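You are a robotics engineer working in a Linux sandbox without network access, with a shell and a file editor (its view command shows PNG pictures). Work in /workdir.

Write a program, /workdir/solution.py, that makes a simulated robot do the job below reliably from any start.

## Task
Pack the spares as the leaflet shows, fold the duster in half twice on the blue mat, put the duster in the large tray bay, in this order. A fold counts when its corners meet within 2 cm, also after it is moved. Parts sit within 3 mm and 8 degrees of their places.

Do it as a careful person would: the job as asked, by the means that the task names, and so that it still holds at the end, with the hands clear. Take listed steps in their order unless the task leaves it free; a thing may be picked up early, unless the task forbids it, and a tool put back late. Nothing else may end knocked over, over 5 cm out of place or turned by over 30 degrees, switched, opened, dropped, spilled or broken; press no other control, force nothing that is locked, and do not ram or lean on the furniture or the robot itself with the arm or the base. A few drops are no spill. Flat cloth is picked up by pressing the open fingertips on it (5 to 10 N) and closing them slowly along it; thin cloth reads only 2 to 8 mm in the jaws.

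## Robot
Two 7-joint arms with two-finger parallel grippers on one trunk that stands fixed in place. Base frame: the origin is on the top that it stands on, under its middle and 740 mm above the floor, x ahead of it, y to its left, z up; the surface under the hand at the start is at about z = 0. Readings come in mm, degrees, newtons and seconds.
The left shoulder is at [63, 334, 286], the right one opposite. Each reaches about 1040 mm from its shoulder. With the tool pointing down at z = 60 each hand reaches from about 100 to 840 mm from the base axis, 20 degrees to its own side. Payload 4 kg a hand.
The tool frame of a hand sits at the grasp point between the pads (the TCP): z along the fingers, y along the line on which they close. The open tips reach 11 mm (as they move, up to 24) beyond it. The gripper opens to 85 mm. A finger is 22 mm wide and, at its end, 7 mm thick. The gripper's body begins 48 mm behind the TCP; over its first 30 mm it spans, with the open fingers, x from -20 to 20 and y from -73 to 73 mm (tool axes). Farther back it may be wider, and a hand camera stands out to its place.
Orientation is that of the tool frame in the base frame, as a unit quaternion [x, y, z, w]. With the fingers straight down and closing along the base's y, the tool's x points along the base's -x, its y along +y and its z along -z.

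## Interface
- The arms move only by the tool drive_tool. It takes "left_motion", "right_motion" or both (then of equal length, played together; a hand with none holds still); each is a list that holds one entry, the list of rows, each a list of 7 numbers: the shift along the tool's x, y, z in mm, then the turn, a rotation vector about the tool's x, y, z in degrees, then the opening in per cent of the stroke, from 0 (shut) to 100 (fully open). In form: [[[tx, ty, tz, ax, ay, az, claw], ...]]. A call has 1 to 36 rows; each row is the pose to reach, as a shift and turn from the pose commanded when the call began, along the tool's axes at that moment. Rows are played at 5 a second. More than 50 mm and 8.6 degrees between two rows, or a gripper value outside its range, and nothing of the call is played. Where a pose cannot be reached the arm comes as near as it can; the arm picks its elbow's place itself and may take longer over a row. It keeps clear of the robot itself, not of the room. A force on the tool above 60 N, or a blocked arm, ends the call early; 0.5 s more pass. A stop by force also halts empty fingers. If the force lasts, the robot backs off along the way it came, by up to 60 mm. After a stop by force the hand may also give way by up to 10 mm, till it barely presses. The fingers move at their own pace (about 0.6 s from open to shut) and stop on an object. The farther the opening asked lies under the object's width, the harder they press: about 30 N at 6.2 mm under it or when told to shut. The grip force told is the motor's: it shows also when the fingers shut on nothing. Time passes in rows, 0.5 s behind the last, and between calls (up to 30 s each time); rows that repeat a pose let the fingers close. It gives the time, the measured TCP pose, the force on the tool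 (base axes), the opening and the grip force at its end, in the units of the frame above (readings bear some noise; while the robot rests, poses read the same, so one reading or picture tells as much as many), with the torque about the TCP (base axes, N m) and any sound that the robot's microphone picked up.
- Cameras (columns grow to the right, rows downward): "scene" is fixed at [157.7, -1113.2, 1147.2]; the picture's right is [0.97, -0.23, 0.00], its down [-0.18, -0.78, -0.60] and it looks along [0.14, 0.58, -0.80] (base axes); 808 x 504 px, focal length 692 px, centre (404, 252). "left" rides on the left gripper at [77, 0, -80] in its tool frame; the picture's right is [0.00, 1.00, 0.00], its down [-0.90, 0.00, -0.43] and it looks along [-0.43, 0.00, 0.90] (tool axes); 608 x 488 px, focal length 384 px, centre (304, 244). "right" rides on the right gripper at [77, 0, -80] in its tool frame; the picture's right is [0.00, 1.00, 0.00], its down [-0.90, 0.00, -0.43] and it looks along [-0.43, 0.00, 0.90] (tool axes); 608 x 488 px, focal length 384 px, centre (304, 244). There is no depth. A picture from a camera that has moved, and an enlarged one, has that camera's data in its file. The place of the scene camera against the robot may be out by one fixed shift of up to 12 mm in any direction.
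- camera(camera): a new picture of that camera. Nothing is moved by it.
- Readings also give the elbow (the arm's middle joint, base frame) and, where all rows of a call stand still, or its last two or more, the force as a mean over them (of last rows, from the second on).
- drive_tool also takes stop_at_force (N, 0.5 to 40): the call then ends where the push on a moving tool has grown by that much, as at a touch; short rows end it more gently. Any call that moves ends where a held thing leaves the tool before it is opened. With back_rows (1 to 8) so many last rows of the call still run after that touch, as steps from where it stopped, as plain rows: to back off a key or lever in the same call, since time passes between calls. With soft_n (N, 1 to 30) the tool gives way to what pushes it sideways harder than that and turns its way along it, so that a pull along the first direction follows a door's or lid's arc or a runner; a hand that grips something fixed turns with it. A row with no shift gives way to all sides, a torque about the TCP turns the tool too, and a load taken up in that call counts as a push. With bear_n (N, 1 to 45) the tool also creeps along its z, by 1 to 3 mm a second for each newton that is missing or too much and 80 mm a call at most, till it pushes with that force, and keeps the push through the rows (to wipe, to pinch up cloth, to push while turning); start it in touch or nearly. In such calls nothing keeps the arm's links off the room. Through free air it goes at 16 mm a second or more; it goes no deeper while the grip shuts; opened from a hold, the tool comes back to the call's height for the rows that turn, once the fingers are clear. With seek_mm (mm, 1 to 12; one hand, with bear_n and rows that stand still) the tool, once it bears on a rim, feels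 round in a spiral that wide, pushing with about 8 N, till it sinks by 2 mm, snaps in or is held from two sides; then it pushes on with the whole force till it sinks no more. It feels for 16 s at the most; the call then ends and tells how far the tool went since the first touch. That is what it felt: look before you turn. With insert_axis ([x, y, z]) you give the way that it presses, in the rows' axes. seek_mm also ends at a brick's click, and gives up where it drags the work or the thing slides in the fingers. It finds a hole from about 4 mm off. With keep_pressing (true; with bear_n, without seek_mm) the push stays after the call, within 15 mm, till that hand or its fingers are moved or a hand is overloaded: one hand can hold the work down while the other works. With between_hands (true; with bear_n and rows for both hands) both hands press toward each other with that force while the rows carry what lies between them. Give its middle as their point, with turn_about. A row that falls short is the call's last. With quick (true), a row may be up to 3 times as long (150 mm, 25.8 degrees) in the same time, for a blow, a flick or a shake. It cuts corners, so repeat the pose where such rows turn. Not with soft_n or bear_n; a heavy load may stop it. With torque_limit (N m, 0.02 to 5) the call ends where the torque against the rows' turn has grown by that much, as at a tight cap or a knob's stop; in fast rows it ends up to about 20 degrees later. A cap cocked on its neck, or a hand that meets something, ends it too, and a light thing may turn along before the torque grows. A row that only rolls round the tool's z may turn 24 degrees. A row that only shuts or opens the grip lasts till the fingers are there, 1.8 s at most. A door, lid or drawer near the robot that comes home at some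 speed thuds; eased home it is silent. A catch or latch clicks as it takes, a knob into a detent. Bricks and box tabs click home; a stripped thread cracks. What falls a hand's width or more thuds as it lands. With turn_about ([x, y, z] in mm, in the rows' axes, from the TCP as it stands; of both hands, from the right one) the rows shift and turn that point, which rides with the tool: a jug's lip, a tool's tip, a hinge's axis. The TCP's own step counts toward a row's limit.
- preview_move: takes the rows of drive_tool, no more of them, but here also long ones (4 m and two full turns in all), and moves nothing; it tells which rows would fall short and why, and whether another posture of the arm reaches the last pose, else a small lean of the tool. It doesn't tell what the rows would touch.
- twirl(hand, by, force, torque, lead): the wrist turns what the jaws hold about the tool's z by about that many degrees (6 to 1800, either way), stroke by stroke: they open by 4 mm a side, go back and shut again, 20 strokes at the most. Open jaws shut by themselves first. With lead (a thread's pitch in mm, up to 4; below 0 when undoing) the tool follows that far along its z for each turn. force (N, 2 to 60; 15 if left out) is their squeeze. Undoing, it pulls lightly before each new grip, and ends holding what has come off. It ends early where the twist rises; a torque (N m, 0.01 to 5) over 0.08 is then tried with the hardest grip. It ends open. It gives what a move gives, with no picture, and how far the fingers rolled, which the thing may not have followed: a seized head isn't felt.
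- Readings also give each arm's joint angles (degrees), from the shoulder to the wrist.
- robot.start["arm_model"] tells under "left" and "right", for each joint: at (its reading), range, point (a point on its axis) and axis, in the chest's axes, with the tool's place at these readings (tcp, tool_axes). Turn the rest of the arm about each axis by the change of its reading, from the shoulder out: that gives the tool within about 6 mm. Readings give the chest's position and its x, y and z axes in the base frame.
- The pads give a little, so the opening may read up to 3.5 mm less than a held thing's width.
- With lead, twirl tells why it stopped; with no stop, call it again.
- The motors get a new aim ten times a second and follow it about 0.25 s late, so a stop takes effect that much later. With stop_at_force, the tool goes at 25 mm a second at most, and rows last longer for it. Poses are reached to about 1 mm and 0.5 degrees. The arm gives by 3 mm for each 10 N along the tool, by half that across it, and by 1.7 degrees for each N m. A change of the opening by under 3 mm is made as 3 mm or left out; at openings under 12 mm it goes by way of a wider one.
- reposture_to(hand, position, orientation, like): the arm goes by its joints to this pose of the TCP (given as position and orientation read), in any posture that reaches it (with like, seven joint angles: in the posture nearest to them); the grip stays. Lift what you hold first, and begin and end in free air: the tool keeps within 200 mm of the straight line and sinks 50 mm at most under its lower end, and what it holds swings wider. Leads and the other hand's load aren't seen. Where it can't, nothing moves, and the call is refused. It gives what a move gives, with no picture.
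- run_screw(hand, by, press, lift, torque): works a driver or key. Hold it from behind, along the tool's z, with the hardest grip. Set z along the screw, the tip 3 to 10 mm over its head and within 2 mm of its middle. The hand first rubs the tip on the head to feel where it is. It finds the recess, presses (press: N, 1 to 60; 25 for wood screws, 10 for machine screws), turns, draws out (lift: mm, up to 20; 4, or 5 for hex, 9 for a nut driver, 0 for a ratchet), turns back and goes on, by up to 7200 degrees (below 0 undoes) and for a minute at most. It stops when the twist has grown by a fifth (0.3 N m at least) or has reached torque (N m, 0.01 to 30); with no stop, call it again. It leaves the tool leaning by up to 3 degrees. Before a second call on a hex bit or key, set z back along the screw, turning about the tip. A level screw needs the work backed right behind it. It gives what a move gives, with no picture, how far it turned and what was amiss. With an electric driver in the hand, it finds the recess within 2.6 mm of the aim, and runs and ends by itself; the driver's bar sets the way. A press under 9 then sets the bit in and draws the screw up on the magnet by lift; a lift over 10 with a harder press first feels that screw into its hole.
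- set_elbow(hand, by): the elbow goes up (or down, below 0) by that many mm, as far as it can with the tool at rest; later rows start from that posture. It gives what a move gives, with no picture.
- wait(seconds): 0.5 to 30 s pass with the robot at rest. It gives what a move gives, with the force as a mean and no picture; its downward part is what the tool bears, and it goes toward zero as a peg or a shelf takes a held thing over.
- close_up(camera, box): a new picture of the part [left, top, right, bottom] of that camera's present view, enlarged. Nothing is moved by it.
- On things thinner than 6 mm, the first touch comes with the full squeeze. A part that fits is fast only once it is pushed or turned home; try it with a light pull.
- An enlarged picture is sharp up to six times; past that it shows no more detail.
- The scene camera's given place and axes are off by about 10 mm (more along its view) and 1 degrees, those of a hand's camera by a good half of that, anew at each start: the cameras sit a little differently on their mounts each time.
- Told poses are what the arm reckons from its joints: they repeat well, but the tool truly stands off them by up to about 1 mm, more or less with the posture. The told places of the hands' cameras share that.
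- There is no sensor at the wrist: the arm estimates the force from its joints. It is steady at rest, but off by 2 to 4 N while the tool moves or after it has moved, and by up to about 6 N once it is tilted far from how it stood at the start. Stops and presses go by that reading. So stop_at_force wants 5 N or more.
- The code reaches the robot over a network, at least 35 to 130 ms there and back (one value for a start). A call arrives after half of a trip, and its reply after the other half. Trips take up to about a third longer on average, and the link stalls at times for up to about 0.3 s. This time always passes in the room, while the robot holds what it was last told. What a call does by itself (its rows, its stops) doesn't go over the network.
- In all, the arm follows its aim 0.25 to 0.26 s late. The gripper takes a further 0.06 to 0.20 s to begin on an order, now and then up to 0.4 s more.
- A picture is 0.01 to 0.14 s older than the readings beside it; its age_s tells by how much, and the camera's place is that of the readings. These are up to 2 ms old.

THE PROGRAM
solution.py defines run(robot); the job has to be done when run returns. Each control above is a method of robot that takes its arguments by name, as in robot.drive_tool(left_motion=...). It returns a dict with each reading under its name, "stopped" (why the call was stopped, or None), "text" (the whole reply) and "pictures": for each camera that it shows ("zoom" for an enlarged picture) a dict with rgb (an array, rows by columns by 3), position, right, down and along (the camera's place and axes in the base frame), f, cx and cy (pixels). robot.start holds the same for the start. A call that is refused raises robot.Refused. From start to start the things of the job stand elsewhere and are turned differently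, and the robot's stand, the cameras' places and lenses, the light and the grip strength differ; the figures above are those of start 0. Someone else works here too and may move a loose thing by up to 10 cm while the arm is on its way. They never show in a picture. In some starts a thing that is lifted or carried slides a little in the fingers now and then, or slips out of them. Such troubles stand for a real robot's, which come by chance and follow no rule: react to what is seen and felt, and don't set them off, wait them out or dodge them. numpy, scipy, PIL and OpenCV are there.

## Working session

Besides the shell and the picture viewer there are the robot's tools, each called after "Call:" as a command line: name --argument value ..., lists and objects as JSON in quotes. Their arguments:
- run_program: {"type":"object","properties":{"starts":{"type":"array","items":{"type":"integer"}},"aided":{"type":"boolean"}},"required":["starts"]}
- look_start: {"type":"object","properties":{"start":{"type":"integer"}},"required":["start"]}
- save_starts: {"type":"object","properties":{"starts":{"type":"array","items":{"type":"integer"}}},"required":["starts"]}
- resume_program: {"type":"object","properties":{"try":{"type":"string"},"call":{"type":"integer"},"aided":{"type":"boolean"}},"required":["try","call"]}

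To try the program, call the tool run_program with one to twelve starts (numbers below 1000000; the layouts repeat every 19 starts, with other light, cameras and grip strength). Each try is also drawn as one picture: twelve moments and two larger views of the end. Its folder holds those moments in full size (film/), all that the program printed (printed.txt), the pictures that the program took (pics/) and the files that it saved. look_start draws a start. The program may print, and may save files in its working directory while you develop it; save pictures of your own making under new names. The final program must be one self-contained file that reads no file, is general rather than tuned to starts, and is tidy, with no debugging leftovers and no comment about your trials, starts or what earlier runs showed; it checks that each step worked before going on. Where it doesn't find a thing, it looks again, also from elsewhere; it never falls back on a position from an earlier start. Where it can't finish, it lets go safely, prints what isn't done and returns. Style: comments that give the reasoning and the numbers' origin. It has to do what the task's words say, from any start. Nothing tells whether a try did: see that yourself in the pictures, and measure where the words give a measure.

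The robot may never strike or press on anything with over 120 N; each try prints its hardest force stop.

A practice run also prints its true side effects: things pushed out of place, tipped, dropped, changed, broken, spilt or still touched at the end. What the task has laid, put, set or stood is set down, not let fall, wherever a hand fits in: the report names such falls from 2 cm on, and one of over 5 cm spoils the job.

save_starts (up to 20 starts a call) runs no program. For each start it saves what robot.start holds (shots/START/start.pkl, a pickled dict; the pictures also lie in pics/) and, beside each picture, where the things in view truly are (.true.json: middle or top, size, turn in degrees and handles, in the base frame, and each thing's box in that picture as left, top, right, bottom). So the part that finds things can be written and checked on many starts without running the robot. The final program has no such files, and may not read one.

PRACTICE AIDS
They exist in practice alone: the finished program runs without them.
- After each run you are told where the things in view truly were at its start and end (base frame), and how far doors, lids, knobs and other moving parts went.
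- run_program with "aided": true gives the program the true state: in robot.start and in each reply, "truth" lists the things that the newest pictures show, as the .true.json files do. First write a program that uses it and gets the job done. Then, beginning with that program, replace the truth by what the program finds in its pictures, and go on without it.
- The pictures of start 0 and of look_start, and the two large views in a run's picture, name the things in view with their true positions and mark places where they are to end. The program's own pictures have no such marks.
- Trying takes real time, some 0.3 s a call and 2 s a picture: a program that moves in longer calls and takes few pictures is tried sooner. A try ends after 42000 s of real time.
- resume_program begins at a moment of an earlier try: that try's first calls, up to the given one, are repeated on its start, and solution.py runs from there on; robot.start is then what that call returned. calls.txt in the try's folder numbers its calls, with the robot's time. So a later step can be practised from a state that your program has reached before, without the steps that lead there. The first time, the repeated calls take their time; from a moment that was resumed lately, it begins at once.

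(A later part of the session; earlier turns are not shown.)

```bash
cd /workdir && ls dev/src && wc -l dev/src/* && cat dev/src/g_fold.py
```

```text
a_head.py
b_see.py
c_move.py
d_bench.py
e_pack.py
f_outline.py
g_fold.py
z_run.py
   118 dev/src/a_head.py
   314 dev/src/b_see.py
   188 dev/src/c_move.py
   116 dev/src/d_bench.py
   430 dev/src/e_pack.py
   172 dev/src/f_outline.py
   750 dev/src/g_fold.py
    58 dev/src/z_run.py
  2146 total


# --------------------------------------------------------------------------- the duster

CLOTH_TOP = MAT_TOP + 2.0
# Mat coordinates that leave room for both hands between the trunk, the right arm's foot, the leaflet and the tray.
RIGHT_HEM, NEAR_HEM, FAR_HEM = 160.0, -65.0, 205.0
FOLDED = DUSTER / 2 + 3   # width across a fold: its two halves never lie quite flush
MEET = 20.0     # how near to each other the corners of a fold have to be
LIP = 13.0      # the least height that is allowed for at the top corner
LAG = 7.0       # how far carrying the stack sets its top layer back; the next one goes half as far
LAYER = 0.85    # thickness of the cloth under a pressing finger
STACK = 3.9     # what four layers raise a finger by, when it is sent to press them
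PINCH = 45.0    # opening from which flat cloth is gathered
NIP = 38.0      # the same for a fold: just enough for one arch, with nothing over to make a pleat
INSET = 18.0    # from a corner to the middle of the fingers that hold it
OTHER = {"left": "right", "right": "left"}
ABREAST, WIDEST = 195.0, 285.0   # least and greatest distance of the hands side by side
PATIENCE = 7200.0                # seconds after which the duster is not begun again


class Folder:
    """Spreads the duster, folds it and lays it in the bay."""

    def __init__(self, bench):
        self.bench, self.arms, self.mat = bench, bench.arms, bench.mat
        self.yaw = self.mat.yaw + 180   # jaws across the line between the hands, cameras toward the tray
        self.sure = []                  # places known to be the cloth's own corners
        self.used = []                  # places where it was last held
        self.repeats = 1                # how often in a row it was held there
        self.drawn = None               # the way that it was last drawn over the mat

    def late(self):
        """Whether this is the last attempt, which is carried through as well as it goes."""
        return self.arms.now["time_s"] > PATIENCE

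    # ---- looking

    def view_of(self, hand, place, height):
        """The outline from right above `place`. The camera is tipped so that it shows above the fingers."""
        pose = Pose.looking(at_height(place, 0) - self.mat.u * height * np.tan(np.radians(13)),
                            height / np.cos(np.radians(13)), self.yaw, 13)
        view = self.bench.look(hand, pose)
        self.bench.unwind()
        return Outline(view, CLOTH_TOP)

    def survey(self, place=None):
        """The whole outline, wherever the duster has got to."""
        mat = self.mat
        place = mat(0, 70) if place is None else place
        self.bench.park("right")
        for hand, place in (("left", place), ("left", mat(-120, 120)), ("right", mat(300, 0)), ("left", mat(20, 250))):
            if hand == "right":
                self.bench.park("left")
            outline = self.view_of(hand, place, 540)
            if outline.area and not outline.whole and np.hypot(*(outline.middle - place)[:2]) > 40:
                outline = self.view_of(hand, outline.middle, 560)
            if outline.area:
                return outline
            self.bench.park(hand)
        raise Trouble("the duster was not found")

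    # ---- taking hold

    def reach(self, hand, tips, yaw, gap=0.0, way=None):
        """The pose with the fingertips at `tips`, leaning toward `way` as much as the arm needs. By
        default that is along the fingers' width, so that both of them touch."""
        if way is None:
            way = heading(yaw) * np.sign(heading(yaw) @ (SHOULDER[hand] - tips))
        pose = Pose.of_tips(tips, yaw, 0 * UP, gap)
        for _ in range(3):
            pose = Pose.of_tips(tips, yaw, Pose(pose.place, yaw).eased(hand, way).lean, gap)
        return pose

    def strain(self, hand, grip):
        """How awkward a grip is, from 0 on; infinite if the hand would be too near the tray's walls or the leaflet."""
        (u, v), in_tray = self.mat.local(grip.place), self.bench.tray.local(grip.place)
        lean = np.linalg.norm(grip.lean)
        clear = u < 188 and v < (220 if u > -20 else 300) or hand == "right" and np.all(abs(in_tray - BAY_CENTRE) < (72, 58))
        if not clear or lean > 36 or np.hypot(*grip.place[:2]) < 80:
            return np.inf
        return lean / 100 + max(abs(grip.yaw - 110) - 60, 0) / 200

    def corner_grip(self, hand, outline, corner, toward, inset=INSET):
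        """Jaws across the hem that runs from this corner toward the other hand, the outer finger off the cloth."""
        hem = unit(sum(corner.edges)) if corner.angle < 60 else max(corner.edges, key=lambda edge: edge @ toward)
        hem = hem if hem @ toward > 0.7 else toward
        frame = Frame(corner.place, bearing(hem))
        along, across = frame.local(outline.points).T
        under = across[(abs(along - inset) < 8) & (abs(across) < 45)]
        side = np.sign(frame.v @ (outline.middle - corner.place))
        # 6 mm inside the hem; a tip that is narrower than the jaws is taken by its middle.
        if len(under) == 0:
            offset = 0.0
        elif np.ptp(under) > 6 and (abs(along - inset)[abs(across) < 45] < 2).sum() > 5 and np.ptp(under) < 34:
            offset = (under.max() + under.min()) / 2
        else:
            offset = side * (np.percentile(side * under, 15) + 6)
        yaw = bearing(hem if hand == "left" else -hem) + 180
        return self.reach(hand, frame(inset, offset, CLOTH_TOP), 135 + wrap(yaw - 135), PINCH)

    def holding(self, *hands):
        return all(self.arms.gripping(hand) for hand in hands)

    def pinch(self, grips):
        """Press the open fingertips on the cloth and shut them slowly. The force that the arm
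        reckons may be some newtons off, so a hand that stays empty tries again with more, and from the full width."""
        arms, empty = self.arms, list(grips)
        if not arms.go(**{hand: grip.shifted(85 * UP) for hand, grip in grips.items()}):
            return False
        for force in (7, 10):
            arms.go(15.0, **{hand: [arms.aim[hand].but(place=grips[hand].place + 18 * UP), grips[hand].shifted(18 * UP)] for hand in empty})
            for hand in 2 * empty:
                if arms.force(hand)[2] < force / 2:
                    arms.touch(hand, arms.aim[hand].place[2] - grips[hand].place[2] + 9)
            for _ in range(3):   # cloth that slides from under a finger ends the call, as if it had been dropped
                wide = max(map(arms.width, empty))
                if wide < 13 or arms.play({hand: [arms.aim[hand].but(gap=gap) for gap in closing(wide)] for hand in empty}, bear_n=force):
                    break
            log("  pinched", *[(h[0], round(arms.measured(h).place[2]), arms.width(h)) for h in grips])
            if not (empty := [hand for hand in grips if not self.holding(hand)]):
                return True
            grips = {hand: grip.but(gap=PINCH) for hand, grip in grips.items()}
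        return False

    def let_go(self, *hands, gap=36.0):
        self.arms.jaws(3, **{hand: gap for hand in hands})
        self.arms.lift(130, *hands, step=15.0)

    def ready(self):
        """Poses from which the hands can get to any grips side by side."""
        return {"left": Pose(self.mat(-80, 100, 220), self.yaw), "right": Pose(self.mat(160, 100, 220), self.yaw)}

    def abreast(self, us, path):
        """Poses that take the fingertips of the hands, each at its u, along a path of (v, z)."""
        return {hand: [self.reach(hand, self.mat(u, v, z), self.yaw, way=-self.mat.v) for v, z in path] for hand, u in us.items()}

    def track(self, us, path, step=20.0):
        return self.arms.go(step, -self.mat.v, **self.abreast(us, path))

    def raising(self, grips, us, z):
        """Poses from two grips up to the height z over the mat's middle. The hands swing round each
        other, since on straight lines they could come too close."""
        starts = {hand: grip.shifted(60 * UP).but(gap=0.0) for hand, grip in grips.items()}
        ends = self.abreast(us, [(100, z)])
        rows = {hand: [starts[hand]] for hand in HANDS}
        for t in (0.25, 0.5, 0.75, 1.0):
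            left, right = (starts[hand].toward(ends[hand][0], t) for hand in HANDS)
            line = right.place - left.place
            apart = unit(line) * max(us["right"] - us["left"] - np.linalg.norm(line), 0) / 2
            rows["left"].append(left.shifted(-apart).eased("left"))
            rows["right"].append(right.shifted(apart).eased("right"))
        return rows

    @staticmethod
    def stations(grips, beyond):
        """The hands' u that keep their distance, with `beyond` mm of cloth outside the right one."""
        span = min(np.hypot(*(grips["right"].place - grips["left"].place)[:2]), WIDEST)
        return {"left": RIGHT_HEM - beyond - span, "right": RIGHT_HEM - beyond}

    # ---- spreading

    def rate(self, corner):
        return corner.clean + 0.2 * (corner.angle < 100) + 0.4 * corner.among(self.sure) - 0.3 * self.repeats * corner.among(self.used)

    def best_pair(self, outline):
        """The two places most likely to be the ends of one hem, and the grips for them; None if there are none."""
        plans, longest = [], DUSTER + 30 if outline.area > 0.6 * DUSTER ** 2 else np.inf   # opposite corners would halve it
        for left, right in outline.pairs():
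            span = np.linalg.norm(right.place - left.place)
            toward = unit(right.place - left.place)
            # The arms can cross only a little. Two doubled corners would just keep the folds between them.
            if ABREAST + 2 * INSET < span < longest and toward[1] < 0.5 and max(left.clean, right.clean) > 0.55:
                # A grip creases the corner beside it. Once the duster is open, they are taken as far off as there is room for.
                inset = min((span - ABREAST) / 2, 2 * INSET if outline.area > 0.85 * DUSTER ** 2 else INSET)
                grips = {"left": self.corner_grip("left", outline, left, toward, inset),
                         "right": self.corner_grip("right", outline, right, -toward, inset)}
                merit = self.rate(left) + self.rate(right) - sum(self.strain(*g) for g in grips.items())
                merit += (span < DUSTER + 15) * (0.3 + 0.5 * outline.straight(left.place, right.place))
                if outline.area > 0.85 * DUSTER ** 2:   # from the far side it is laid out best, with the fingers plumb
                    merit += 0.4 * (min(self.mat.local(c.place)[1] for c in (left, right)) > 130)
                plans.append((merit, (left, right), grips, inset + right.short))
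        for merit, pair, grips, overhang in sorted((p for p in plans if p[0] > -np.inf), key=lambda plan: -plan[0])[:8]:
            up = self.raising(grips, self.stations(grips, overhang), 290)
            if self.arms.can({hand: [self.ready()[hand], grip.shifted(85 * UP), grip] + up[hand] for hand, grip in grips.items()}):
                log(" pair", merit, *[c.clean for c in pair], *[c.short for c in pair], *[self.mat.local(g.place) for g in grips.values()],
                    *[round(g.yaw) for g in grips.values()], np.linalg.norm(grips["right"].lean))
                return pair, grips, overhang
            log(" cannot", merit, *[self.mat.local(g.place) for g in grips.values()])
        return None

    def lay_out(self, beyond, onward, stretch=False, flap=0.0):
        """Hang the duster from both hands and lay it out toward the far (1) or near (-1) side of the mat.
        It is held `beyond` mm from its right side, and `flap` mm farther in than at its hem."""
        mat, arms = self.mat, self.arms
        us = self.stations(arms.aim, beyond)
        arms.go(25.0, **self.raising(arms.aim, us, 290))
        if not self.holding(*HANDS):
            return self.go_on_singly()
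        room = us["left"] - (us["right"] - WIDEST)
        if stretch and room > 15:
            # A stop at 5 N comes some 15 mm after the cloth is taut, as the arms give.
            arms.go(5.0, left=arms.aim["left"].shifted(-room * mat.u), stop_at_force=5)
            us["left"] = min(us["left"], mat.local(arms.aim["left"].place)[0] + 15)
            log("  taut", us["right"] - us["left"], arms.now["stopped"] and "stop", arms.force("left") @ mat.u)
        first, last = (NEAR_HEM - 22, FAR_HEM - 22) if onward > 0 else (FAR_HEM + 25, NEAR_HEM + 28)
        # Some 245 mm hang below the fingers. The hands go a little farther than that, so that it ends up taut.
        for path, step in (([(first, 290), (first, 262 - flap)], 25.0), ([(last - (70 + flap) * onward, 70), (last - flap * onward, 12)], 15.0)):
            if not self.holding(*HANDS) or not self.track(us, path, step):
                return self.go_on_singly()
        log("  held", arms.width("left"), arms.width("right"))
        self.let_go(*HANDS)
        self.used = [mat(us["left"] - INSET, last + 15 * onward), mat(RIGHT_HEM, last + 15 * onward)]
        self.drawn = onward * mat.v

    def go_on_singly(self):
        """One of two hands has lost the duster: the other still has to lay it down."""
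        hand = max(HANDS, key=self.arms.width)
        log("  singly", hand, self.arms.width(hand))
        self.let_go(OTHER[hand])
        self.bench.park(OTHER[hand])
        if self.holding(hand):
            self.trail(hand)
        self.let_go(hand)

    def hang_out(self, outline, turn_over, pair, grips, overhang):
        """Take it at two places and lay it out anew."""
        left, right = (corner.place for corner in pair)
        # It leaves the jaws cleanly only if it trails on the side where it lay when they took it. That matters
        # when these are surely its corners; if not, it is laid outward, where its next ones are best reached.
        onward = -1 if np.cross(right - left, outline.middle - left)[2] > 0 else 1
        onward = -onward if turn_over else onward if min(map(self.rate, pair)) > 0.6 else 1
        log("  flip" if turn_over else "  same", onward)
        self.arms.go(**self.ready())
        self.repeats = self.repeats + 1 if all(c.among(self.used) for c in pair) else 1
        self.sure, self.used = [], [left, right]
        if self.pinch(grips):
            self.lay_out(overhang, onward, stretch=not outline.straight(left, right))
        else:
            self.let_go(*HANDS)

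    def drag_out(self, outline):
        """Begin afresh: hang the duster from one hand, by its top layer and near one of its own corners.
        On the tray's smooth floor a pinch takes all layers, so from there it is only brought back, with those corners trailing."""
        plans, in_tray = [], np.all(abs(self.bench.tray.local(outline.middle)) < TRAY_HALF)
        for corner in outline.corners():
< truncated lines 264-515 >
...) < 5:
            return False
        self.draw(tops[k] - 28 * outward(quad, k), way, 2)
        log("  evened", k, hem.local(way), snap=1)
        return True

    def unfold(self, quad, tops):
        """Open the half-folded duster again: pinch the top layer alone, with both fingers inside its corners `tops`."""
        hem = Frame((quad[0] + quad[1]) / 2, bearing(quad[0] - quad[1]))
        grips = {hand: self.reach(hand, hem(u, np.clip(hem.local(top)[1], -35, 0) - 32, CLOTH_TOP + 2), 135 + wrap(hem.yaw + 45), PINCH)
                 for hand, u, top in zip(("right", "left"), (100, -100), tops)}
        if all(self.strain(*grip) < np.inf for grip in grips.items()):
            log(" unfold")
            self.arms.go(**self.ready())
            if self.pinch(grips):
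                self.lay_out(35, 1, flap=20)
            else:
                self.let_go(*HANDS)

    def take_edge(self, hand, edge, inward, yaw, layers, depths, draw=0.0, ease=0):
        """Take all layers at an edge, where a pinch would gather only the top one. One finger presses on them and
        draws the top layer inward by `draw`. Then the other comes down on the mat and shoves the edge up to the
        first. From the opening `ease` on they stop pressing, so that a thick arch is not crushed into pleats.
        Gives at which of the `depths` from the edge they are held, or None."""
        arms, high = self.arms, LAYER * layers

        def pose(inner, gap, level, z):   # the hand rolls so that the outer finger is on that level
            tips = at_height(edge, MAT_TOP + (high + level) / 2 + z) + (inner - max(gap, 8) / 2) * inward
            return Pose.of_tips(tips, yaw, np.degrees((high - level) / (max(gap, 14) + 7)) * inward, gap)
        # The outer finger starts 10 mm off the edge, and is 20 thick at the height of the tray's rim.
        if self.bench.tray.local(edge)[0] > -TRAY_HALF[0] - 34:
            return None
        self.bench.park(OTHER[hand])
        for depth in depths:   # enough for the layers to arch up between the fingers
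            wide = min(depth + 10, STROKE)
            down = [pose(depth - draw, wide - draw, 5 * (draw > 0), z) for z in (60, 10, 3, -1, -1)]
            shut = [pose(depth, gap, 0, -1.8) for gap in (wide, *closing(wide))]
            if not arms.can({hand: [down[0], down[-1], shut[-1]]}):
                log("  no take")
                return None
            arms.go(**{hand: down[0]})
            arms.go(8.0, **{hand: down[1:]})
            if draw > 0:
                arms.go(**{hand: [pose(depth - d, wide - d, 5, -1) for d in (*np.arange(draw, 3, -4), 0, 0)]})
            if ease:
                arms.play({hand: [p for p in shut if p.gap >= ease + 3] + [pose(depth, ease, 0, -1.8)] * 2}, bear_n=10)
                log("  arched", snap=1)
                arms.play({hand: [pose(depth - (ease - max(gap, 8)) / 2, gap, 0, z) for gap, z in easing(ease)]})
            else:
                arms.play({hand: shut}, bear_n=10)
            arms.go(3.0, **{hand: [arms.aim[hand].but(gap=0.0).shifted(4 * UP)] * 5})
            log("  taken", depth, draw, arms.width(hand), snap=1)
            # The top layer alone, doubled, reads 2 mm. A kink that stands across the jaws keeps them from the inner layers.
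            if 2.2 < arms.width(hand) < (99 if ease or depth == depths[-1] else 7.5):
                return depth
            arms.go(**{hand: [pose(depth, gap, 0, 0) for gap in (14, 25, 40, 55, wide)]})
            arms.lift(110, hand)
            draw = 0.0
        return None

    def fold_twice(self, outline, quad, shift):
        """Turn the right end over onto the left one like a page. The top layer's corners lie `shift` to the
        right of the bottom one's. False if it wasn't got hold of."""
        arms, share = self.arms, 0.63   # held nearer the open side, which would otherwise trail behind
        start, end = quad[:2] + (1 - share) * DUSTER / 2 * np.cross(unit(quad[0] - quad[1]), UP)
        along = unit(end - start)
        start, yaw = outline.edge(start, along), self.yaw - 90 + wrap(bearing(along) - self.yaw)
        if (depth := self.take_edge("left", start, along, yaw, 2, (61, 74), max(19 + share * shift, 0))) is None:
            return False
        held, hinge = arms.aim["left"].but(gap=0.0), at_height((start + end) / 2, 0)
        radius = (end - start) @ along / 2 - depth + 15   # the arch that is held takes that much with it
        # The fingers lean over with the page as far as the trunk lets them, so that the hem flops outward when they open.
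        for lean in (35, 20, 5):
            arc = [Pose.of_tips(hinge - radius * np.cos(np.pi * t) * along + (8 + 10 * t + 0.8 * radius * np.sin(np.pi * t)) * UP,
                                yaw, -lean * t * along, 0.0) for t in np.linspace(0, 1, 9)[2:]]
            out = arc[-1].but(lean=-lean / 2 * along, gap=24.0)
            away = [out.shifted(45 * along + 2 * UP), out.shifted(50 * along + 60 * UP)]
            if arms.can({"left": [arc[-1].but(gap=24.0), *away]}):
                break
        arms.go(8.0, left=[held.shifted(3 * along + 15 * UP), held.shifted(18 * along + 40 * UP)])
        arms.go(12.0, left=arc)
        arms.jaws(2, left=24.0)
        arms.go(6.0, left=away)
        log("  turned", lean, snap=1)
        self.bench.unwind()
        for t in (0.62, 0.88):
            self.smooth(t * quad[1] + (1 - t) * quad[2] - (92 if depth < 70 else 118) * along, along, 4, 5.0)
        return True

    def match_page(self, quad, hem):
        """Draw the turned page to where the carrying will set its corners back onto the two below them,
        which are at the origin of `hem`. True if they have come near enough."""
        for rounds in range(3):
            top, other = hem.local(self.corner("left", quad, 1))
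            pull = np.clip(top, (-LAG - 2, 0), (-LAG + 1, 4)) - top
            # The next layer comes half the way along, and must not stand out too far; but the page is never left short.
            pull[0] = max(pull[0], min(2 * (-2 * LAG - other[0]), -2 - top[0]))
            if rounds == 2 or np.linalg.norm(pull) < 5:
                break
            if top[0] > 30:   # its hem still lies curled back
                self.sweep_out(0.9 * quad[1] + 0.1 * quad[2], -hem.u, top[0] / 2, 4)
            else:   # the finger goes ahead of the corner, so that this is pulled and not pushed
                ahead = 27 + 45 * np.maximum(unit(pull) * (1, -1), 0)
                self.draw(hem(*top + ahead * (1, -1)), pull[0] * hem.u + 0.7 * pull[1] * hem.v, 4)
                log("  drawn", pull, snap=1)
        self.sure = [hem(*top)]
        log(" APART left", np.linalg.norm(top + (LAG, 0)), np.linalg.norm(other + (LAG / 2, 0)), snap=1)
        # As they lie now and as they will. The top one stands up, and the two below may be some mm apart themselves.
        return np.all(np.linalg.norm([top, other, top + (LAG, 0), other + (LAG / 2, 0)], axis=1) < (18, 18, 12, 16))

    def feel(self, hand, places, yaw, depth=4):
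        """How much higher the shut fingers stay on each of these places of the stack than on the first, which is bare."""
        arms, heights = self.arms, []
        for place in places:
            flat = Pose.of_tips(at_height(place, places[0][2] + 4 * LAYER * bool(heights)), yaw, 0 * UP, 0.0).but(exact=True)
            press = [flat.shifted(z * UP) for z in (70, 35, 14, 6, 1, -depth, -depth, -depth)]
            arms.lift(press[1].place[2], hand)
            arms.go(**{hand: press[bool(heights):]})
            heights.append(arms.measured(hand).place[2])
        arms.lift(110, hand)
        log("  felt", hand, depth, self.mat.local(places[1]), *np.array(heights[1:]) - heights[0], snap=1)
        return np.array(heights[1:]) - heights[0]

    def evenly_stacked(self, hand, bare, hem, within):
        """Feel for the layers that don't show: press `within` so many mm of the open corner, which is at the origin
        of `hem`, and farther in. A corner that lies back lacks at the one place, and if it is folded back it adds to the other."""
        way = unit(hem.u - hem.v)
        at_corner, inside = self.feel(hand, (bare, hem.centre + (within - 7) * way, hem.centre + 29 * way),
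                                      135 + wrap(bearing(way) - 45, 180))
        return at_corner > STACK - 0.45 and inside < STACK + 0.25

    def measure(self, hand, place, height=330, length=FOLDED):
        """Outline and corners of the folded duster, the open right and left ones first; no corners unless
        it is about half its width by this length. A pleat may take 30 mm off a side and do no harm."""
        self.bench.park(OTHER[hand])
        outline = self.view_of(hand, place, height)
        if not outline.area:
            return outline, None
        quad = outline.quad(self.mat.yaw)
        log(" measure", lengths(quad), *outline.misfit(quad), outline.whole, snap=1)
        return outline, quad if np.all(abs(lengths(quad) - (length, FOLDED) * 2) < 33) else None

    def fold(self):
        """Spread it and fold it twice. True if it is fit to be put away."""
        if (quad := self.spread()) is None:
            return False
        self.fold_once(quad)
        self.sure, self.used, self.drawn = [], [], None
        seen, hidden = {}, {}
        for rounds in range(5):
            outline, quad = self.measure("left", self.mat(30, 95), 500, DUSTER + 6)
            if quad is None:
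                break
            tops, lacks = self.overlap(quad, seen, hidden)
            log(" HALF", lacks.ravel())
            if rounds < 2 and self.even_up(quad, tops, lacks):
                continue
            askew = np.linalg.norm(lacks, axis=1).max() > MEET or abs(lengths(quad) - (DUSTER + 6, FOLDED) * 2).max() > 18
            if askew and not self.late():
                self.unfold(quad, tops)
                break
            if self.fold_twice(outline, quad, -lacks[0, 0]):
                hem = Frame(tops[1], bearing(quad[0] - quad[1]))
                hem = Frame((hem(*lacks[1] / 2) + quad[1]) / 2, hem.yaw)
                return self.match_page(quad, hem) and self.evenly_stacked("left", hem(-50, -10, MAT_TOP), hem, 13) or self.late()
        return False

    # ---- putting away

    def stow(self):
        """Take it by the second fold, which leaves its corners untouched, and lay it in the bay.
        False if it wasn't got hold of."""
        arms, tray = self.arms, self.bench.tray
        for _ in range(2):
            outline, quad = self.measure("left", self.mat(-45, 110))
            if quad is None:
                return False
            ahead = unit(quad[0] + quad[3] - quad[1] - quad[2])
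            edge = outline.edge((quad[0] + quad[3]) / 2, -ahead)
            # A deep grip keeps the layers nearly as they lie, where a shallow one draws the upper ones back by 20 mm.
            if depth := self.take_edge("right", edge, -ahead, 135 + wrap(bearing(ahead) - 45), 4, (77, 77, 67), ease=27):
                break
        else:
            return False

        def pose(place, z, way, lean=20, gap=0.0):   # the fingers point back to the cloth that trails from them
            return Pose.of_tips(at_height(place, z), 135 + wrap(bearing(way) - 45), -lean * way, gap)
        start = edge - (depth - 4) * ahead
        gate = tray(-175, -35)
        way = unit(at_height(gate - start - 25 * ahead, 0))
        arms.go(10.0, right=[pose(start + 3 * ahead, 18, ahead, 15), pose(start + 25 * ahead, 40, unit(ahead + way))])
        arms.go(15.0, right=[pose(start + 25 * ahead + 50 * way, 45, way), pose(gate - 30 * way, 50, way), pose(gate, 60, unit(way + tray.u))])
        log("  gate", arms.width("right"), snap=1)
        path = ((-110, 62, 20), (-55, 56, 20), (-10, 32, 20), (32, 12, 15))
        arms.go(12.0, right=[pose(tray(u, -64), z, tray.u, lean) for u, z, lean in path])
        log("  landed", arms.width("right"), snap=1)
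        arms.jaws(3, right=40.0)
        arms.lift(120, "right")
        log("  opened", snap=1)
        self.pat(tray(12, -64), tray(47, -64), 3, 6)
        return True

    def lip(self, top, way):
        """How high the corner over `top`, which points along `way`, stands from the crease that turning the page
        leaves. Seen from low behind, it shows that much farther out."""
        view = self.bench.look("right", Pose.looking(top, 280, self.yaw - 15, 52))
        outline = Outline(view, TRAY_FLOOR + 1)
        if not outline.area:
            return np.inf
        sight = at_height(outline.farthest(way) - view.place, 0)
        return (view.place[2] - TRAY_FLOOR) * (1 - (top - view.place) @ sight / (sight @ sight))

    def looks_neat(self):
        """If all of it lies within the bay's walls, with the corners that show together: the frame of the top corner,
        and how far from under that the others may be."""
        tray = self.bench.tray
        outline, quad = self.measure("right", tray(*BAY_CENTRE))
        if quad is None:
            return None
        top, other = self.corner("right", quad, 1)
        self.sure = [top]
        at_rim = tray.local(outline.view.hit(outline.view.project(outline.points), TRAY_RIM))
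        apart = max(np.linalg.norm((top - p)[:2]) for p in (other, quad[1]))
        lip = self.lip(top, outward(quad, 1))
        log(" APART right", np.linalg.norm(top - other), np.linalg.norm((top - quad[1])[:2]), lip, (abs(at_rim - BAY_CENTRE) - BAY_HALF).max(), snap=1)
        if np.all(abs(at_rim - BAY_CENTRE) < BAY_HALF) and np.hypot(apart, max(lip, LIP)) < MEET:
            return Frame(top, bearing(quad[0] - quad[1])), np.sqrt(MEET ** 2 - lip ** 2)
        return None

    def lies_in_bay(self):
        """Whether it lies in the bay with its corners together: by sight, by touch, and by sight again after that."""
        if (seen := self.looks_neat()) is None:
            return False
        hem, within = seen
        u, v = self.bench.tray.local(hem.centre)
        room = u > -50 and v < DIVIDER - 17   # for the fingers beside the walls
        return room and self.evenly_stacked("right", self.bench.tray(-66, 0, TRAY_FLOOR), hem, within - 2) and self.looks_neat() is not None


def astride(pin, way, yaw, gap, above):
    """The pose with the outside of one fingertip at `pin`, and the other finger along `way`, that far `above` it."""
    lean = np.arcsin(above / (gap + 7))
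    return Pose.of_tips(pin + (gap / 2 + 7) * (np.cos(lean) * way + np.sin(lean) * UP), yaw, np.degrees(lean) * way, gap)


def closing(wide):
    """Openings for a slow pinch. Under 12 mm each step would go by way of a wider one, so the last stretch is one step."""
    return [wide, wide, wide, *np.arange(wide - 4, 12.5, -4), 0, 0, 0]


def easing(gap):
    """Openings and rises by which pressing fingers come off the mat and shut on the ridge between them."""
    return (gap, 1), (gap, 3), (gap - 4, 4), ((gap + 9) / 2, 5), (13, 5), (0, 5), (0, 5), (0, 5)
```

```bash
cd /workdir && sed -n 228,490p dev/src/g_fold.py
```

```text
        left, right = (corner.place for corner in pair)
        # It leaves the jaws cleanly only if it trails on the side where it lay when they took it. That matters
        # when these are surely its corners; if not, it is laid outward, where its next ones are best reached.
        onward = -1 if np.cross(right - left, outline.middle - left)[2] > 0 else 1
        onward = -onward if turn_over else onward if min(map(self.rate, pair)) > 0.6 else 1
        log("  flip" if turn_over else "  same", onward)
        self.arms.go(**self.ready())
        self.repeats = self.repeats + 1 if all(c.among(self.used) for c in pair) else 1
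        self.sure, self.used = [], [left, right]
        if self.pinch(grips):
            self.lay_out(overhang, onward, stretch=not outline.straight(left, right))
        else:
            self.let_go(*HANDS)

    def drag_out(self, outline):
        """Begin afresh: hang the duster from one hand, by its top layer and near one of its own corners.
        On the tray's smooth floor a pinch takes all layers, so from there it is only brought back, with those corners trailing."""
        plans, in_tray = [], np.all(abs(self.bench.tray.local(outline.middle)) < TRAY_HALF)
        for corner in outline.corners():
            inward = unit(sum(corner.edges))
            merit = self.rate(corner) + corner.among(self.sure)
            if in_tray and self.sure:
                merit = np.linalg.norm(corner.place - self.sure[0]) / 100
            for hand in HANDS:
                for depth in (40, 70):
                    grip = self.reach(hand, corner.place + depth * inward, 135 + wrap(bearing(inward) - 45, 180), PINCH)
                    plans.append((merit - self.strain(hand, grip) - (hand == "right") - depth / 30, hand, grip, corner))
        for merit, hand, grip, corner in sorted(plans, key=lambda plan: -plan[0]):
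            self.bench.park(OTHER[hand])
            if merit > -np.inf and self.arms.can({hand: [grip.shifted(85 * UP), grip]}):
                log(" drag", hand, self.mat.local(grip.place), grip.yaw)
                self.sure, self.used = [], [corner.place]
                if not (self.pinch({hand: grip}) and self.trail(hand, 270 if in_tray else 400)):
                    self.let_go(hand)
                return
        raise Trouble("the duster lies where it can't be picked up")

    def trail(self, hand, z=400):
        """Draw the duster out along the mat, from hanging at the height z. What trails farthest is a corner. Hung from that
        as well, it shows the next corners. True if it has been let go."""
        mat, arms = self.mat, self.arms
        start, end = (mat(130, 60, 365), mat(-140, 180, 40)) if hand == "left" else (mat(-90, 130, z), mat(150, 110, 40))
        arms.lift(250 if hand == "left" else z, hand, step=25.0)
        for place, step in ((start, 25.0), (end, 20.0)):
            if self.holding(hand):
                arms.go(step, **{hand: Pose(place, self.yaw)})
        self.used, self.drawn = [], unit(at_height(end - start, 0))
        if hand == "right" or not self.holding(hand):
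            return False
        outline = self.view_tail()
        tail = min(outline.corners() if outline.area else [], key=lambda c: c.place @ self.drawn, default=None)
        if tail is None:
            return False
        grip = self.corner_grip("right", outline, tail, unit(at_height(end - tail.place, 0)))
        log(" tail", mat.local(grip.place), grip.yaw, np.linalg.norm(grip.lean))
        if np.hypot(*(grip.place - end)[:2]) < ABREAST - 20 or self.strain("right", grip) == np.inf or not arms.can(
                {"right": [grip.shifted(85 * UP), grip]}):
            return False
        if not self.pinch({"right": grip}):
            self.let_go("right")
            return False
        self.lay_out(INSET, 1, stretch=True)
        self.sure = self.used[1:]
        return True

    def view_tail(self):
        return Outline(self.bench.look("right", Pose.looking(self.mat(20, 100), 420, self.yaw, 20)), CLOTH_TOP)

    def lies_flat(self, outline, limit):
        """Its corners, if it lies open and nothing is amiss by `limit`."""
        quad = outline.quad(self.mat.yaw)
        short, bulge = outline.misfit(quad)
        log(" flat?", outline.area / DUSTER ** 2, lengths(quad), short, bulge, once=1)
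        amiss = max(*short, bulge - 12, *abs(lengths(quad) - DUSTER - 1) - 3)
        return quad if outline.whole and outline.area > 0.88 * DUSTER ** 2 and amiss < limit else None

    def straighten(self, outline):
        """Of a duster that lies open but for its corners: get those out. Each mend has the shortfalls that it suits,
        for corners that are curled up and for others: working outward would only roll a tuck farther under."""
        for mend, curled, other in ((self.sweep_out, (15, 45), (0, 0)), (self.roll_out, (8, 45), (8, TUCK)),
                                    (self.untuck, (0, 0), (9, 21)), (self.roll_out, (9, 45), (9, TUCK))):
            if (quad := self.lies_flat(outline, 45)) is None:
                break
            faults = []
            for k, short in enumerate(outline.misfit(quad)[0]):
                least, most = curled if outline.curled(quad[k], short) else other
                if least <= short < most:
                    faults.append((quad[k], outward(quad, k), short))
                elif mend == self.untuck and short < 9 and self.drawn is not None:   # the hem that was held may be tucked under as a whole
                    for j in (k ^ 1, 3 - k):
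                        way, lack = unit(quad[k] - quad[j]), DUSTER + 1 - np.linalg.norm(quad[k] - quad[j])
                        if way @ self.drawn > 0.8 and 11 < lack < 30:
                            faults.append((quad[k] + 20 * unit(quad[j ^ 2] - quad[k]), way, max(lack, 14)))
            for fault in faults:
                mend(*fault, 1)
            outline = self.survey(quad.mean(axis=0)) if faults else outline
        return outline

    def part_tails(self, outline):
        """Doubled over, it trails two corners, one on the other, just where a finger has to press. Draw the
        upper one back; or, if that turns out to be the longer one, farther out. Gives the new outline."""
        tail = outline.farthest(-self.drawn)
        inward = unit(at_height(outline.middle - tail, 0))
        self.draw(tail + 68 * inward, 45 * inward, 2)
        outline = self.survey()
        if ((shorter := outline.farthest(-self.drawn)) - tail) @ inward > 12:
            self.draw(shorter + 35 * inward, -75 * inward, 2)
            outline = self.survey()
        return outline

    def spread(self):
        """Lay the duster out again and again, each time by its best corners, until it lies flat.
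        Gives its corners, or None."""
        best, stale = 0.7, 2   # heaped or folded, it is first hung from one hand
        for rounds in range(12):
            outline = self.straighten(self.survey())
            # Each new grip creases it too, so a fault that stays is put up with in the end.
            if (quad := self.lies_flat(outline, 25 if self.late() else min(8 + 0.7 * rounds, 14))) is not None:
                return quad
            open_part = outline.area / DUSTER ** 2
            if self.drawn is not None:   # what trails farthest lies farthest from the hands, and of a square that is a corner
                outline = self.part_tails(outline) if 0.33 < open_part < 0.6 else outline
                self.sure, self.drawn = self.sure + [outline.farthest(-self.drawn)], None
            best, stale = (open_part, 0) if open_part > best + 0.08 else (best, stale + 1)
            if stale < (5 if best > 0.8 and open_part > 0.55 else 2) and (plan := self.best_pair(outline)) is not None:
                quad = self.lies_flat(outline, 45)   # turned over, a tuck becomes a curl, which a finger can reach
                self.hang_out(outline, quad is not None and outline.tucked(quad), *plan)
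            else:
                self.drag_out(outline)
                best, stale = 0.0, 0
        return None

    # ---- smoothing

    def pressing(self, hand, place, yaw, layers, height):
        """The pose of the shut fingers at this height over where they would press that many layers flat."""
        in_tray = np.all(abs(self.bench.tray.local(place)) < TRAY_HALF)
        floor = TRAY_FLOOR if in_tray else MAT_TOP * (abs(self.mat.local(place)).max() < MAT_HALF + 6)
        lean = np.linalg.norm(self.reach(hand, at_height(place, floor), yaw, way=-self.mat.v).lean)
        touch = floor + LAYER * layers + 7 * np.sin(np.radians(lean))   # leaning, they touch with an edge
        return self.reach(hand, at_height(place, touch + height), yaw, way=-self.mat.v)

    def work(self, way, poses, step, *yaws):
        """With whichever hand can, and its jaws along `way` if it can: go through poses(hand, yaw), the first
        and last of which are in free air."""
        square = sorted((y for y in bearing(way) + (-90, 90, 270, 450) if -25 < y < 295), key=lambda y: abs(y - 130))
        for hand in HANDS:
            for yaw in (*square, *yaws):
                rows = poses(hand, yaw)
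                if self.strain(hand, rows[len(rows) // 2]) == np.inf or np.linalg.norm(rows[-2].lean) > 40:
                    continue
                self.bench.park(OTHER[hand])
                # On the near side the hand is under the other arm, and has to come out before it can rise.
                above, after = rows[0].shifted(45 * UP), rows[-1].shifted(45 * UP)
                out = after.shifted(max(70 - self.mat.local(after.place)[1], 0) * self.mat.v)
                if self.arms.can({hand: [above, rows[2], rows[-2], after, out]}):
                    self.arms.go(**{hand: [above, rows[0]]})
                    self.arms.go(step, -self.mat.v, **{hand: rows[1:]})
                    self.arms.go(**{hand: [after, out]})
                    return
        log("  no stroke")

    def stroke(self, origin, way, layers, path, step):
        """Take the shut fingers of either hand along a path of (distance from `origin` along `way`, height).
        The arm gives 3 mm at 10 N, so that a height of -1 presses lightly and one of -3 firmly."""
        path = (path[0][0], 25), *path, (path[-1][0], 25)
        self.work(way, lambda hand, yaw: [self.pressing(hand, origin + d * way, yaw, layers, z) for d, z in path], step, self.yaw)

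    def roll_out(self, corner, way, short, layers):
        """Pat toward a corner in low hops. The hops lift a dog-ear over, and the pats take out its crease.
        A plain stroke would not do: the cloth clings to the fingers and pleats ahead of them."""
        reach = max(2 * short + 15, 37)
        stops, hop = np.linspace(-reach, -4, int(reach / 12) + 1, retstep=True)
        path = [(d + ahead, z) for d in stops for ahead, z in ((0, 6), (0, 2), (0, -3), (0, -3), (0, 2.5), (hop / 2, 6))]
        self.stroke(corner, way, layers, path[:-1], 8.0)
        log("  rolled", short, snap=1)

    def pat(self, start, end, count, layers):
        """Press straight down at so many places from `start` to `end`."""
        stops = np.linspace(0, np.linalg.norm(end - start), count)
        self.stroke(start, unit(end - start), layers, [(d, z) for d in stops for z in (25, 8, -3, -3, 25)][1:-1], 20.0)
        log("  patted", snap=1)

    def smooth(self, pin, way, layers, above):
        """Hold the cloth down at `pin` with one finger and spread the other along `way`, that far `above` it.
        5 mm above, it rolls out a hem that lies curled back; lower, it irons a fold."""
        path = [(14, 25), (14, 4), *((gap, -2) for gap in np.linspace(14, STROKE, 13)), (STROKE, -2), (STROKE, 25)]
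        self.work(way, lambda hand, yaw: [astride(at_height(pin, MAT_TOP + LAYER * layers + z), way, yaw, gap, above) for gap, z in path], 11.0)
        log("  smoothed", snap=1)

    def sweep_out(self, corner, way, short, layers):
        """Roll out a large curl, which would rather push the whole duster along than open."""
        self.smooth(corner - max(2 * short + 30, 92) * way, way, layers, 5.0)

    def untuck(self, corner, way, short, layers):
        """Press on a corner that is tucked under and draw it inward: its tip clings to what is below and comes
        out behind the fingers. Then step back onto the tip and draw it out to its place."""
        on, off = -0.9 * short - 7, -2.9 * short - 11
        self.stroke(corner, way, layers, [(on, 2), (on, -1), (on, -1), (off, -1), (off, -1), (off, 5), (off + short, 5),
                                          (off + short, -2), (off + short, -2), (-7, -1), (-7, -3), (-7, -3)], 4.0)
        log("  untucked", short, snap=1)

    def draw(self, start, way, layers):
        """Move the top layer by one finger. The others stay, as the mat holds better than cloth on cloth."""
        by = np.linalg.norm(way)
        self.stroke(start, way / by, layers, [(0, 8), (0, 2), (0, -1), (0, -1), (by, -1), (by, -1)], 8.0)

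    def corner(self, hand, quad, k):
        """A close look at the right (0) or left (1) open corner of a stack: where the top layer's corner
        is, and the one that shows farthest from it."""
        self.bench.park(OTHER[hand])
        frame = Frame(quad[k], bearing(outward(quad, k)) - 45)
        view = self.bench.look(hand, Pose.looking(frame(-50, -20) if k else frame(-38, -38), 230, self.yaw + 45 + 45 * k, 19))
        top, other = (frame(*p) for p in layers_at(view, frame))
        log("  corner", k, self.mat.local(quad[k]), self.mat.local(top), self.mat.local(other), snap=view)
        return top, other

    # ---- folding

    def midway(self, hand, quad):
        """The place on the open duster's midline that is 35 mm from this hand's side, by its own camera."""
        k = int(hand == "left")
        frame = Frame((quad[k] + quad[3 - k]) / 2 + 35 * unit(quad[1 - k] - quad[k]), bearing(quad[k] - quad[3 - k]))
        x, y = frame.local(Outline(self.bench.look(hand), CLOTH_TOP).points).T
        far, near = (np.median([side * DUSTER / 2, *x[(abs(y) < 25) & (side * x > 100)]]) for side in (1, -1))
        # Half of what it lacks in length there is creased up at the hem that was last held.
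        creased = 0 if self.drawn is None else round(self.drawn @ frame.u) * max(DUSTER + 1 - far + near, 0) / 2
        log("  mid", hand, far, near, self.mat.local(frame((far + near + creased) / 2, 0)))
        return frame((far + near + creased) / 2, 0, CLOTH_TOP)

    def fold_once(self, quad):
        """Lift it by its midline, so that both halves hang equally long, and lay them toward the near side."""
        self.arms.go(**self.ready())
        places = {hand: self.midway(hand, quad) for hand in HANDS}
        yaw, grips = 135 + wrap(bearing(places["right"] - places["left"]) + 45), {}
        for hand, place in places.items():
            # Leaning fingers touch with an edge and gather the halves unevenly, so the elbow's last degrees are used here.
            plumb = Pose.of_tips(place, yaw, 0 * UP, NIP).but(exact=True)
            grips[hand] = plumb if self.arms.can({hand: [plumb.shifted(-4 * self.mat.v)]}) else self.reach(hand, place, yaw, NIP)
        log("  plumb", *[g.exact for g in grips.values()], np.linalg.norm(self.reach("right", places["right"], yaw, NIP).lean))
        if self.pinch(grips):
            us = self.stations(self.arms.aim, 28)
            self.arms.go(15.0, **self.raising(self.arms.aim, us, 166))
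            self.track(us, [(FAR_HEM, 166)])
            # The hems are swept along the mat before they bear weight, so that none of them is left curled ahead.
            self.track(us, [(FAR_HEM - 5, 128), (160, 114), (115, 85), (70, 40), (35, 12)], 12.0)
            log("  held", self.arms.width("left"), self.arms.width("right"))
        self.let_go(*HANDS, gap=34.0)

    def overlap(self, quad, seen, hidden):
        """Of the half-folded duster: its top layer's right and left corners, and how far each is from the one below
        it, to the right and outward. The lower ones stay put and may get covered, so they are kept from look
        to look: where they were first `seen`, or else where they must have been `hidden` at first."""
        hem, tops = Frame(quad[0], bearing(quad[0] - quad[1])), []
        for k in (0, 1):
            top, other = self.corner("left", quad, k)
            tops.append(top)
            if np.linalg.norm(other - top) > 3.5:   # less is only the hem's own thickness
                seen.setdefault(k, other)
        for k, j in ((0, 1), (1, 0)):   # most of what lacks at one end stands over at the other
            hidden.setdefault(k, tops[k] + 0.7 * ((seen.get(j, tops[j]) - tops[j]) @ hem.u) * hem.u)
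        return tops, hem.local([seen.get(k, hidden[k]) for k in (0, 1)]) - hem.local(tops)
```

```bash
cd /workdir && cat dev/src/z_run.py; tail -30 runs/202_start122/log.txt | cut -c1-200; cat dev/final.py; cat dev/build.sh
```

```text
# --------------------------------------------------------------------------- the job

def log(*words, show=False, snap=0, once=0):
    pass


def fold_and_stow(bench, packer):
    """Begin again from the open duster until it lies in the bay with its corners together. How the lower
    layers come to lie can't be corrected once they are stacked."""
    folder, mishaps = Folder(bench), 0
    while mishaps < 4:
        try:
            if folder.fold():
                packer.pack_all()   # also finds the tray anew
                if folder.stow() and folder.lies_in_bay():
                    return
            print("The duster is not folded neatly enough.")
        except (Trouble, bench.robot.Refused, cv2.error, ValueError) as trouble:   # the last two: an outline too odd to be fitted
            print(f"An attempt at the duster broke off: {trouble}.")
            mishaps += 1
            clear_hands(bench)
        log(" REDO", round(bench.arms.now["time_s"]))
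        if folder.late():
            break
    raise Trouble("it does not lie in the bay with its corners together")


def clear_hands(bench):
    """Set down whatever a hand still holds, and take both out of the way."""
    arms = bench.arms
    for hand in HANDS:
        if arms.gripping(hand):
            arms.touch(hand, max(arms.aim[hand].place[2] - 30, 1), 6)
            arms.jaws(3, **{hand: min(arms.width(hand) + 20, STROKE)})
        arms.lift(HOVER, hand)
    for hand in HANDS:
        bench.park(hand)


def run(robot):
    bench = Bench(robot)
    packer = Packer(bench)
    undone = "the spares are not packed, and the duster is not folded or put away"
    try:
        bench.get_bearings()
        packer.survey()
        packer.pack_all()
        undone = "the duster is not folded and put away"
        fold_and_stow(bench, packer)
        undone = "the spares are not all in place"
        if wrong := packer.misplaced():
            raise Trouble(f"the {wrong[0].name} has left its holder")
        print("Done: the spares are packed, and the folded duster lies in the bay.")
    except (Trouble, robot.Refused) as trouble:
        print(f"Not done: {undone} ({trouble}).")
    clear_hands(bench)
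[168]   mid left 133.15 -134.77 [-75.9  69.2]
[169]   mid right 135 -135 [124.9  67.7]
[171]   plumb True True 3.5
[178]   pinched ('l', 28, 4.5) ('r', 28, 2.1)
[181]   held 2.1 2.1
[186]  truth -105,160,10 164,154,21 173,156,9 -98,158,4 |277
[186]  measure [274.6 137.3 272.  133.9] [2.7 2.2 0.5 0.2] 2.83 True 173,156,9 164,154,21 -105,160,10 -98,158,4 |277
[188]   corner 0 [171.7 157.1] [160.3 151.7] [170.7 154.1] 173,156,9 164,154,21 -105,160,10 -98,158,4 |277
[190]   corner 1 [-102.9  161. ] [-104.3  159.1] [-105.9  158.1] 173,156,9 164,154,21 -105,160,10 -98,158,4 |277
[190]  HALF [10.3  2.6  7.2 -0. ]
[197]   taken 61 12.51 2.7 145,127,4 130,158,36 -105,160,10 -98,158,4 |252
[203]   turned 35 -113,159,25 -107,158,6 -105,160,5 -98,158,4 |26
[209]   smoothed -113,159,25 -107,158,6 -105,160,5 -98,158,4 |26
[213]   smoothed -113,159,25 -107,158,6 -105,160,5 -98,158,4 |26
[215]   corner 1 [-102.9  161. ] [-109.5  166. ] [-111.3  164.7] -108,167,11 -105,165,4 -105,160,5 -98,158,4 |16
[215]  APART left 5.84 7.59 -108,167,11 -105,165,4 -105,160,5 -98,158,4 |16
[215]  MATCH True
[222]   felt left 4 [-97.6 155.7] 3.8 3.7 -109,167,10 -106,166,5 -105,160,5 -98,158,4 |16
[222]  EVEN left True
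[224]  truth -105,160,5 -106,166,5 -109,167,10 -98,158,4 |16
[224]  measure [137.8 148.8 142.7 138.5] [ 2.   0.6 15.   0.5] 12.5 True -109,167,10 -106,166,5 -105,160,5 -98,158,4 |16
[229]   !! right F [ 5.9 -7.3 10.5]
[229]   arched -109,167,10 -106,166,5 -105,160,5 -98,158,4 |16
[232]   taken 77 0 6.3 -110,164,12 -105,165,5 -107,160,6 -98,158,4 |16
[235]   gate 6.3 139,42,7 146,40,5 140,36,4 150,29,4 |17
[236]   landed 6.3 139,42,7 146,40,5 140,36,4 150,29,4 |17
[239]   opened 293,5,15 296,4,8 292,0,9 297,-2,5 |13
[243]   patted 293,5,15 296,4,8 292,0,9 297,-2,5 |13
[245]  truth 290,1,9 294,5,7 291,6,14 295,-1,5 |12
[245]  VERDICT False 573
"""final.py [patience]: solution.py = the program without its practice log"""
import ast, re, subprocess, sys
subprocess.run(["bash", "/workdir/dev/build.sh"])
src = open("/workdir/dev/main.py").read()
lines = src.split("\n")
drop = set()
is_log = lambda n: isinstance(n, ast.Expr) and isinstance(n.value, ast.Call) and getattr(n.value.func, "id", "") == "log"
for node in ast.walk(ast.parse(src)):
    if is_log(node):
        assert lines[node.lineno - 1].strip().startswith("log("), node.lineno
        drop |= set(range(node.lineno, node.end_lineno + 1))
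    if isinstance(node, ast.FunctionDef) and node.name == "log":
        drop |= set(range(node.lineno, node.end_lineno + 3))
    if isinstance(node, ast.If) and all(map(is_log, node.body)):
        assert not node.orelse
        print("sole body:", lines[node.lineno - 1].strip())
        drop |= set(range(node.lineno, node.end_lineno + 1))
out = "\n".join(l for i, l in enumerate(lines, 1) if i not in drop)
if len(sys.argv) > 2:
    out = re.sub(r"PATIENCE = \d+\.0", f"PATIENCE = {sys.argv[2]}.0", out)
compile(out, "solution.py", "exec")
open(sys.argv[1], "w").write(out)
print(len(out.split("\n")), "lines; longest", max(map(len, out.split("\n"))))
#!/bin/bash
cat /workdir/dev/src/*.py > /workdir/dev/main.py
```

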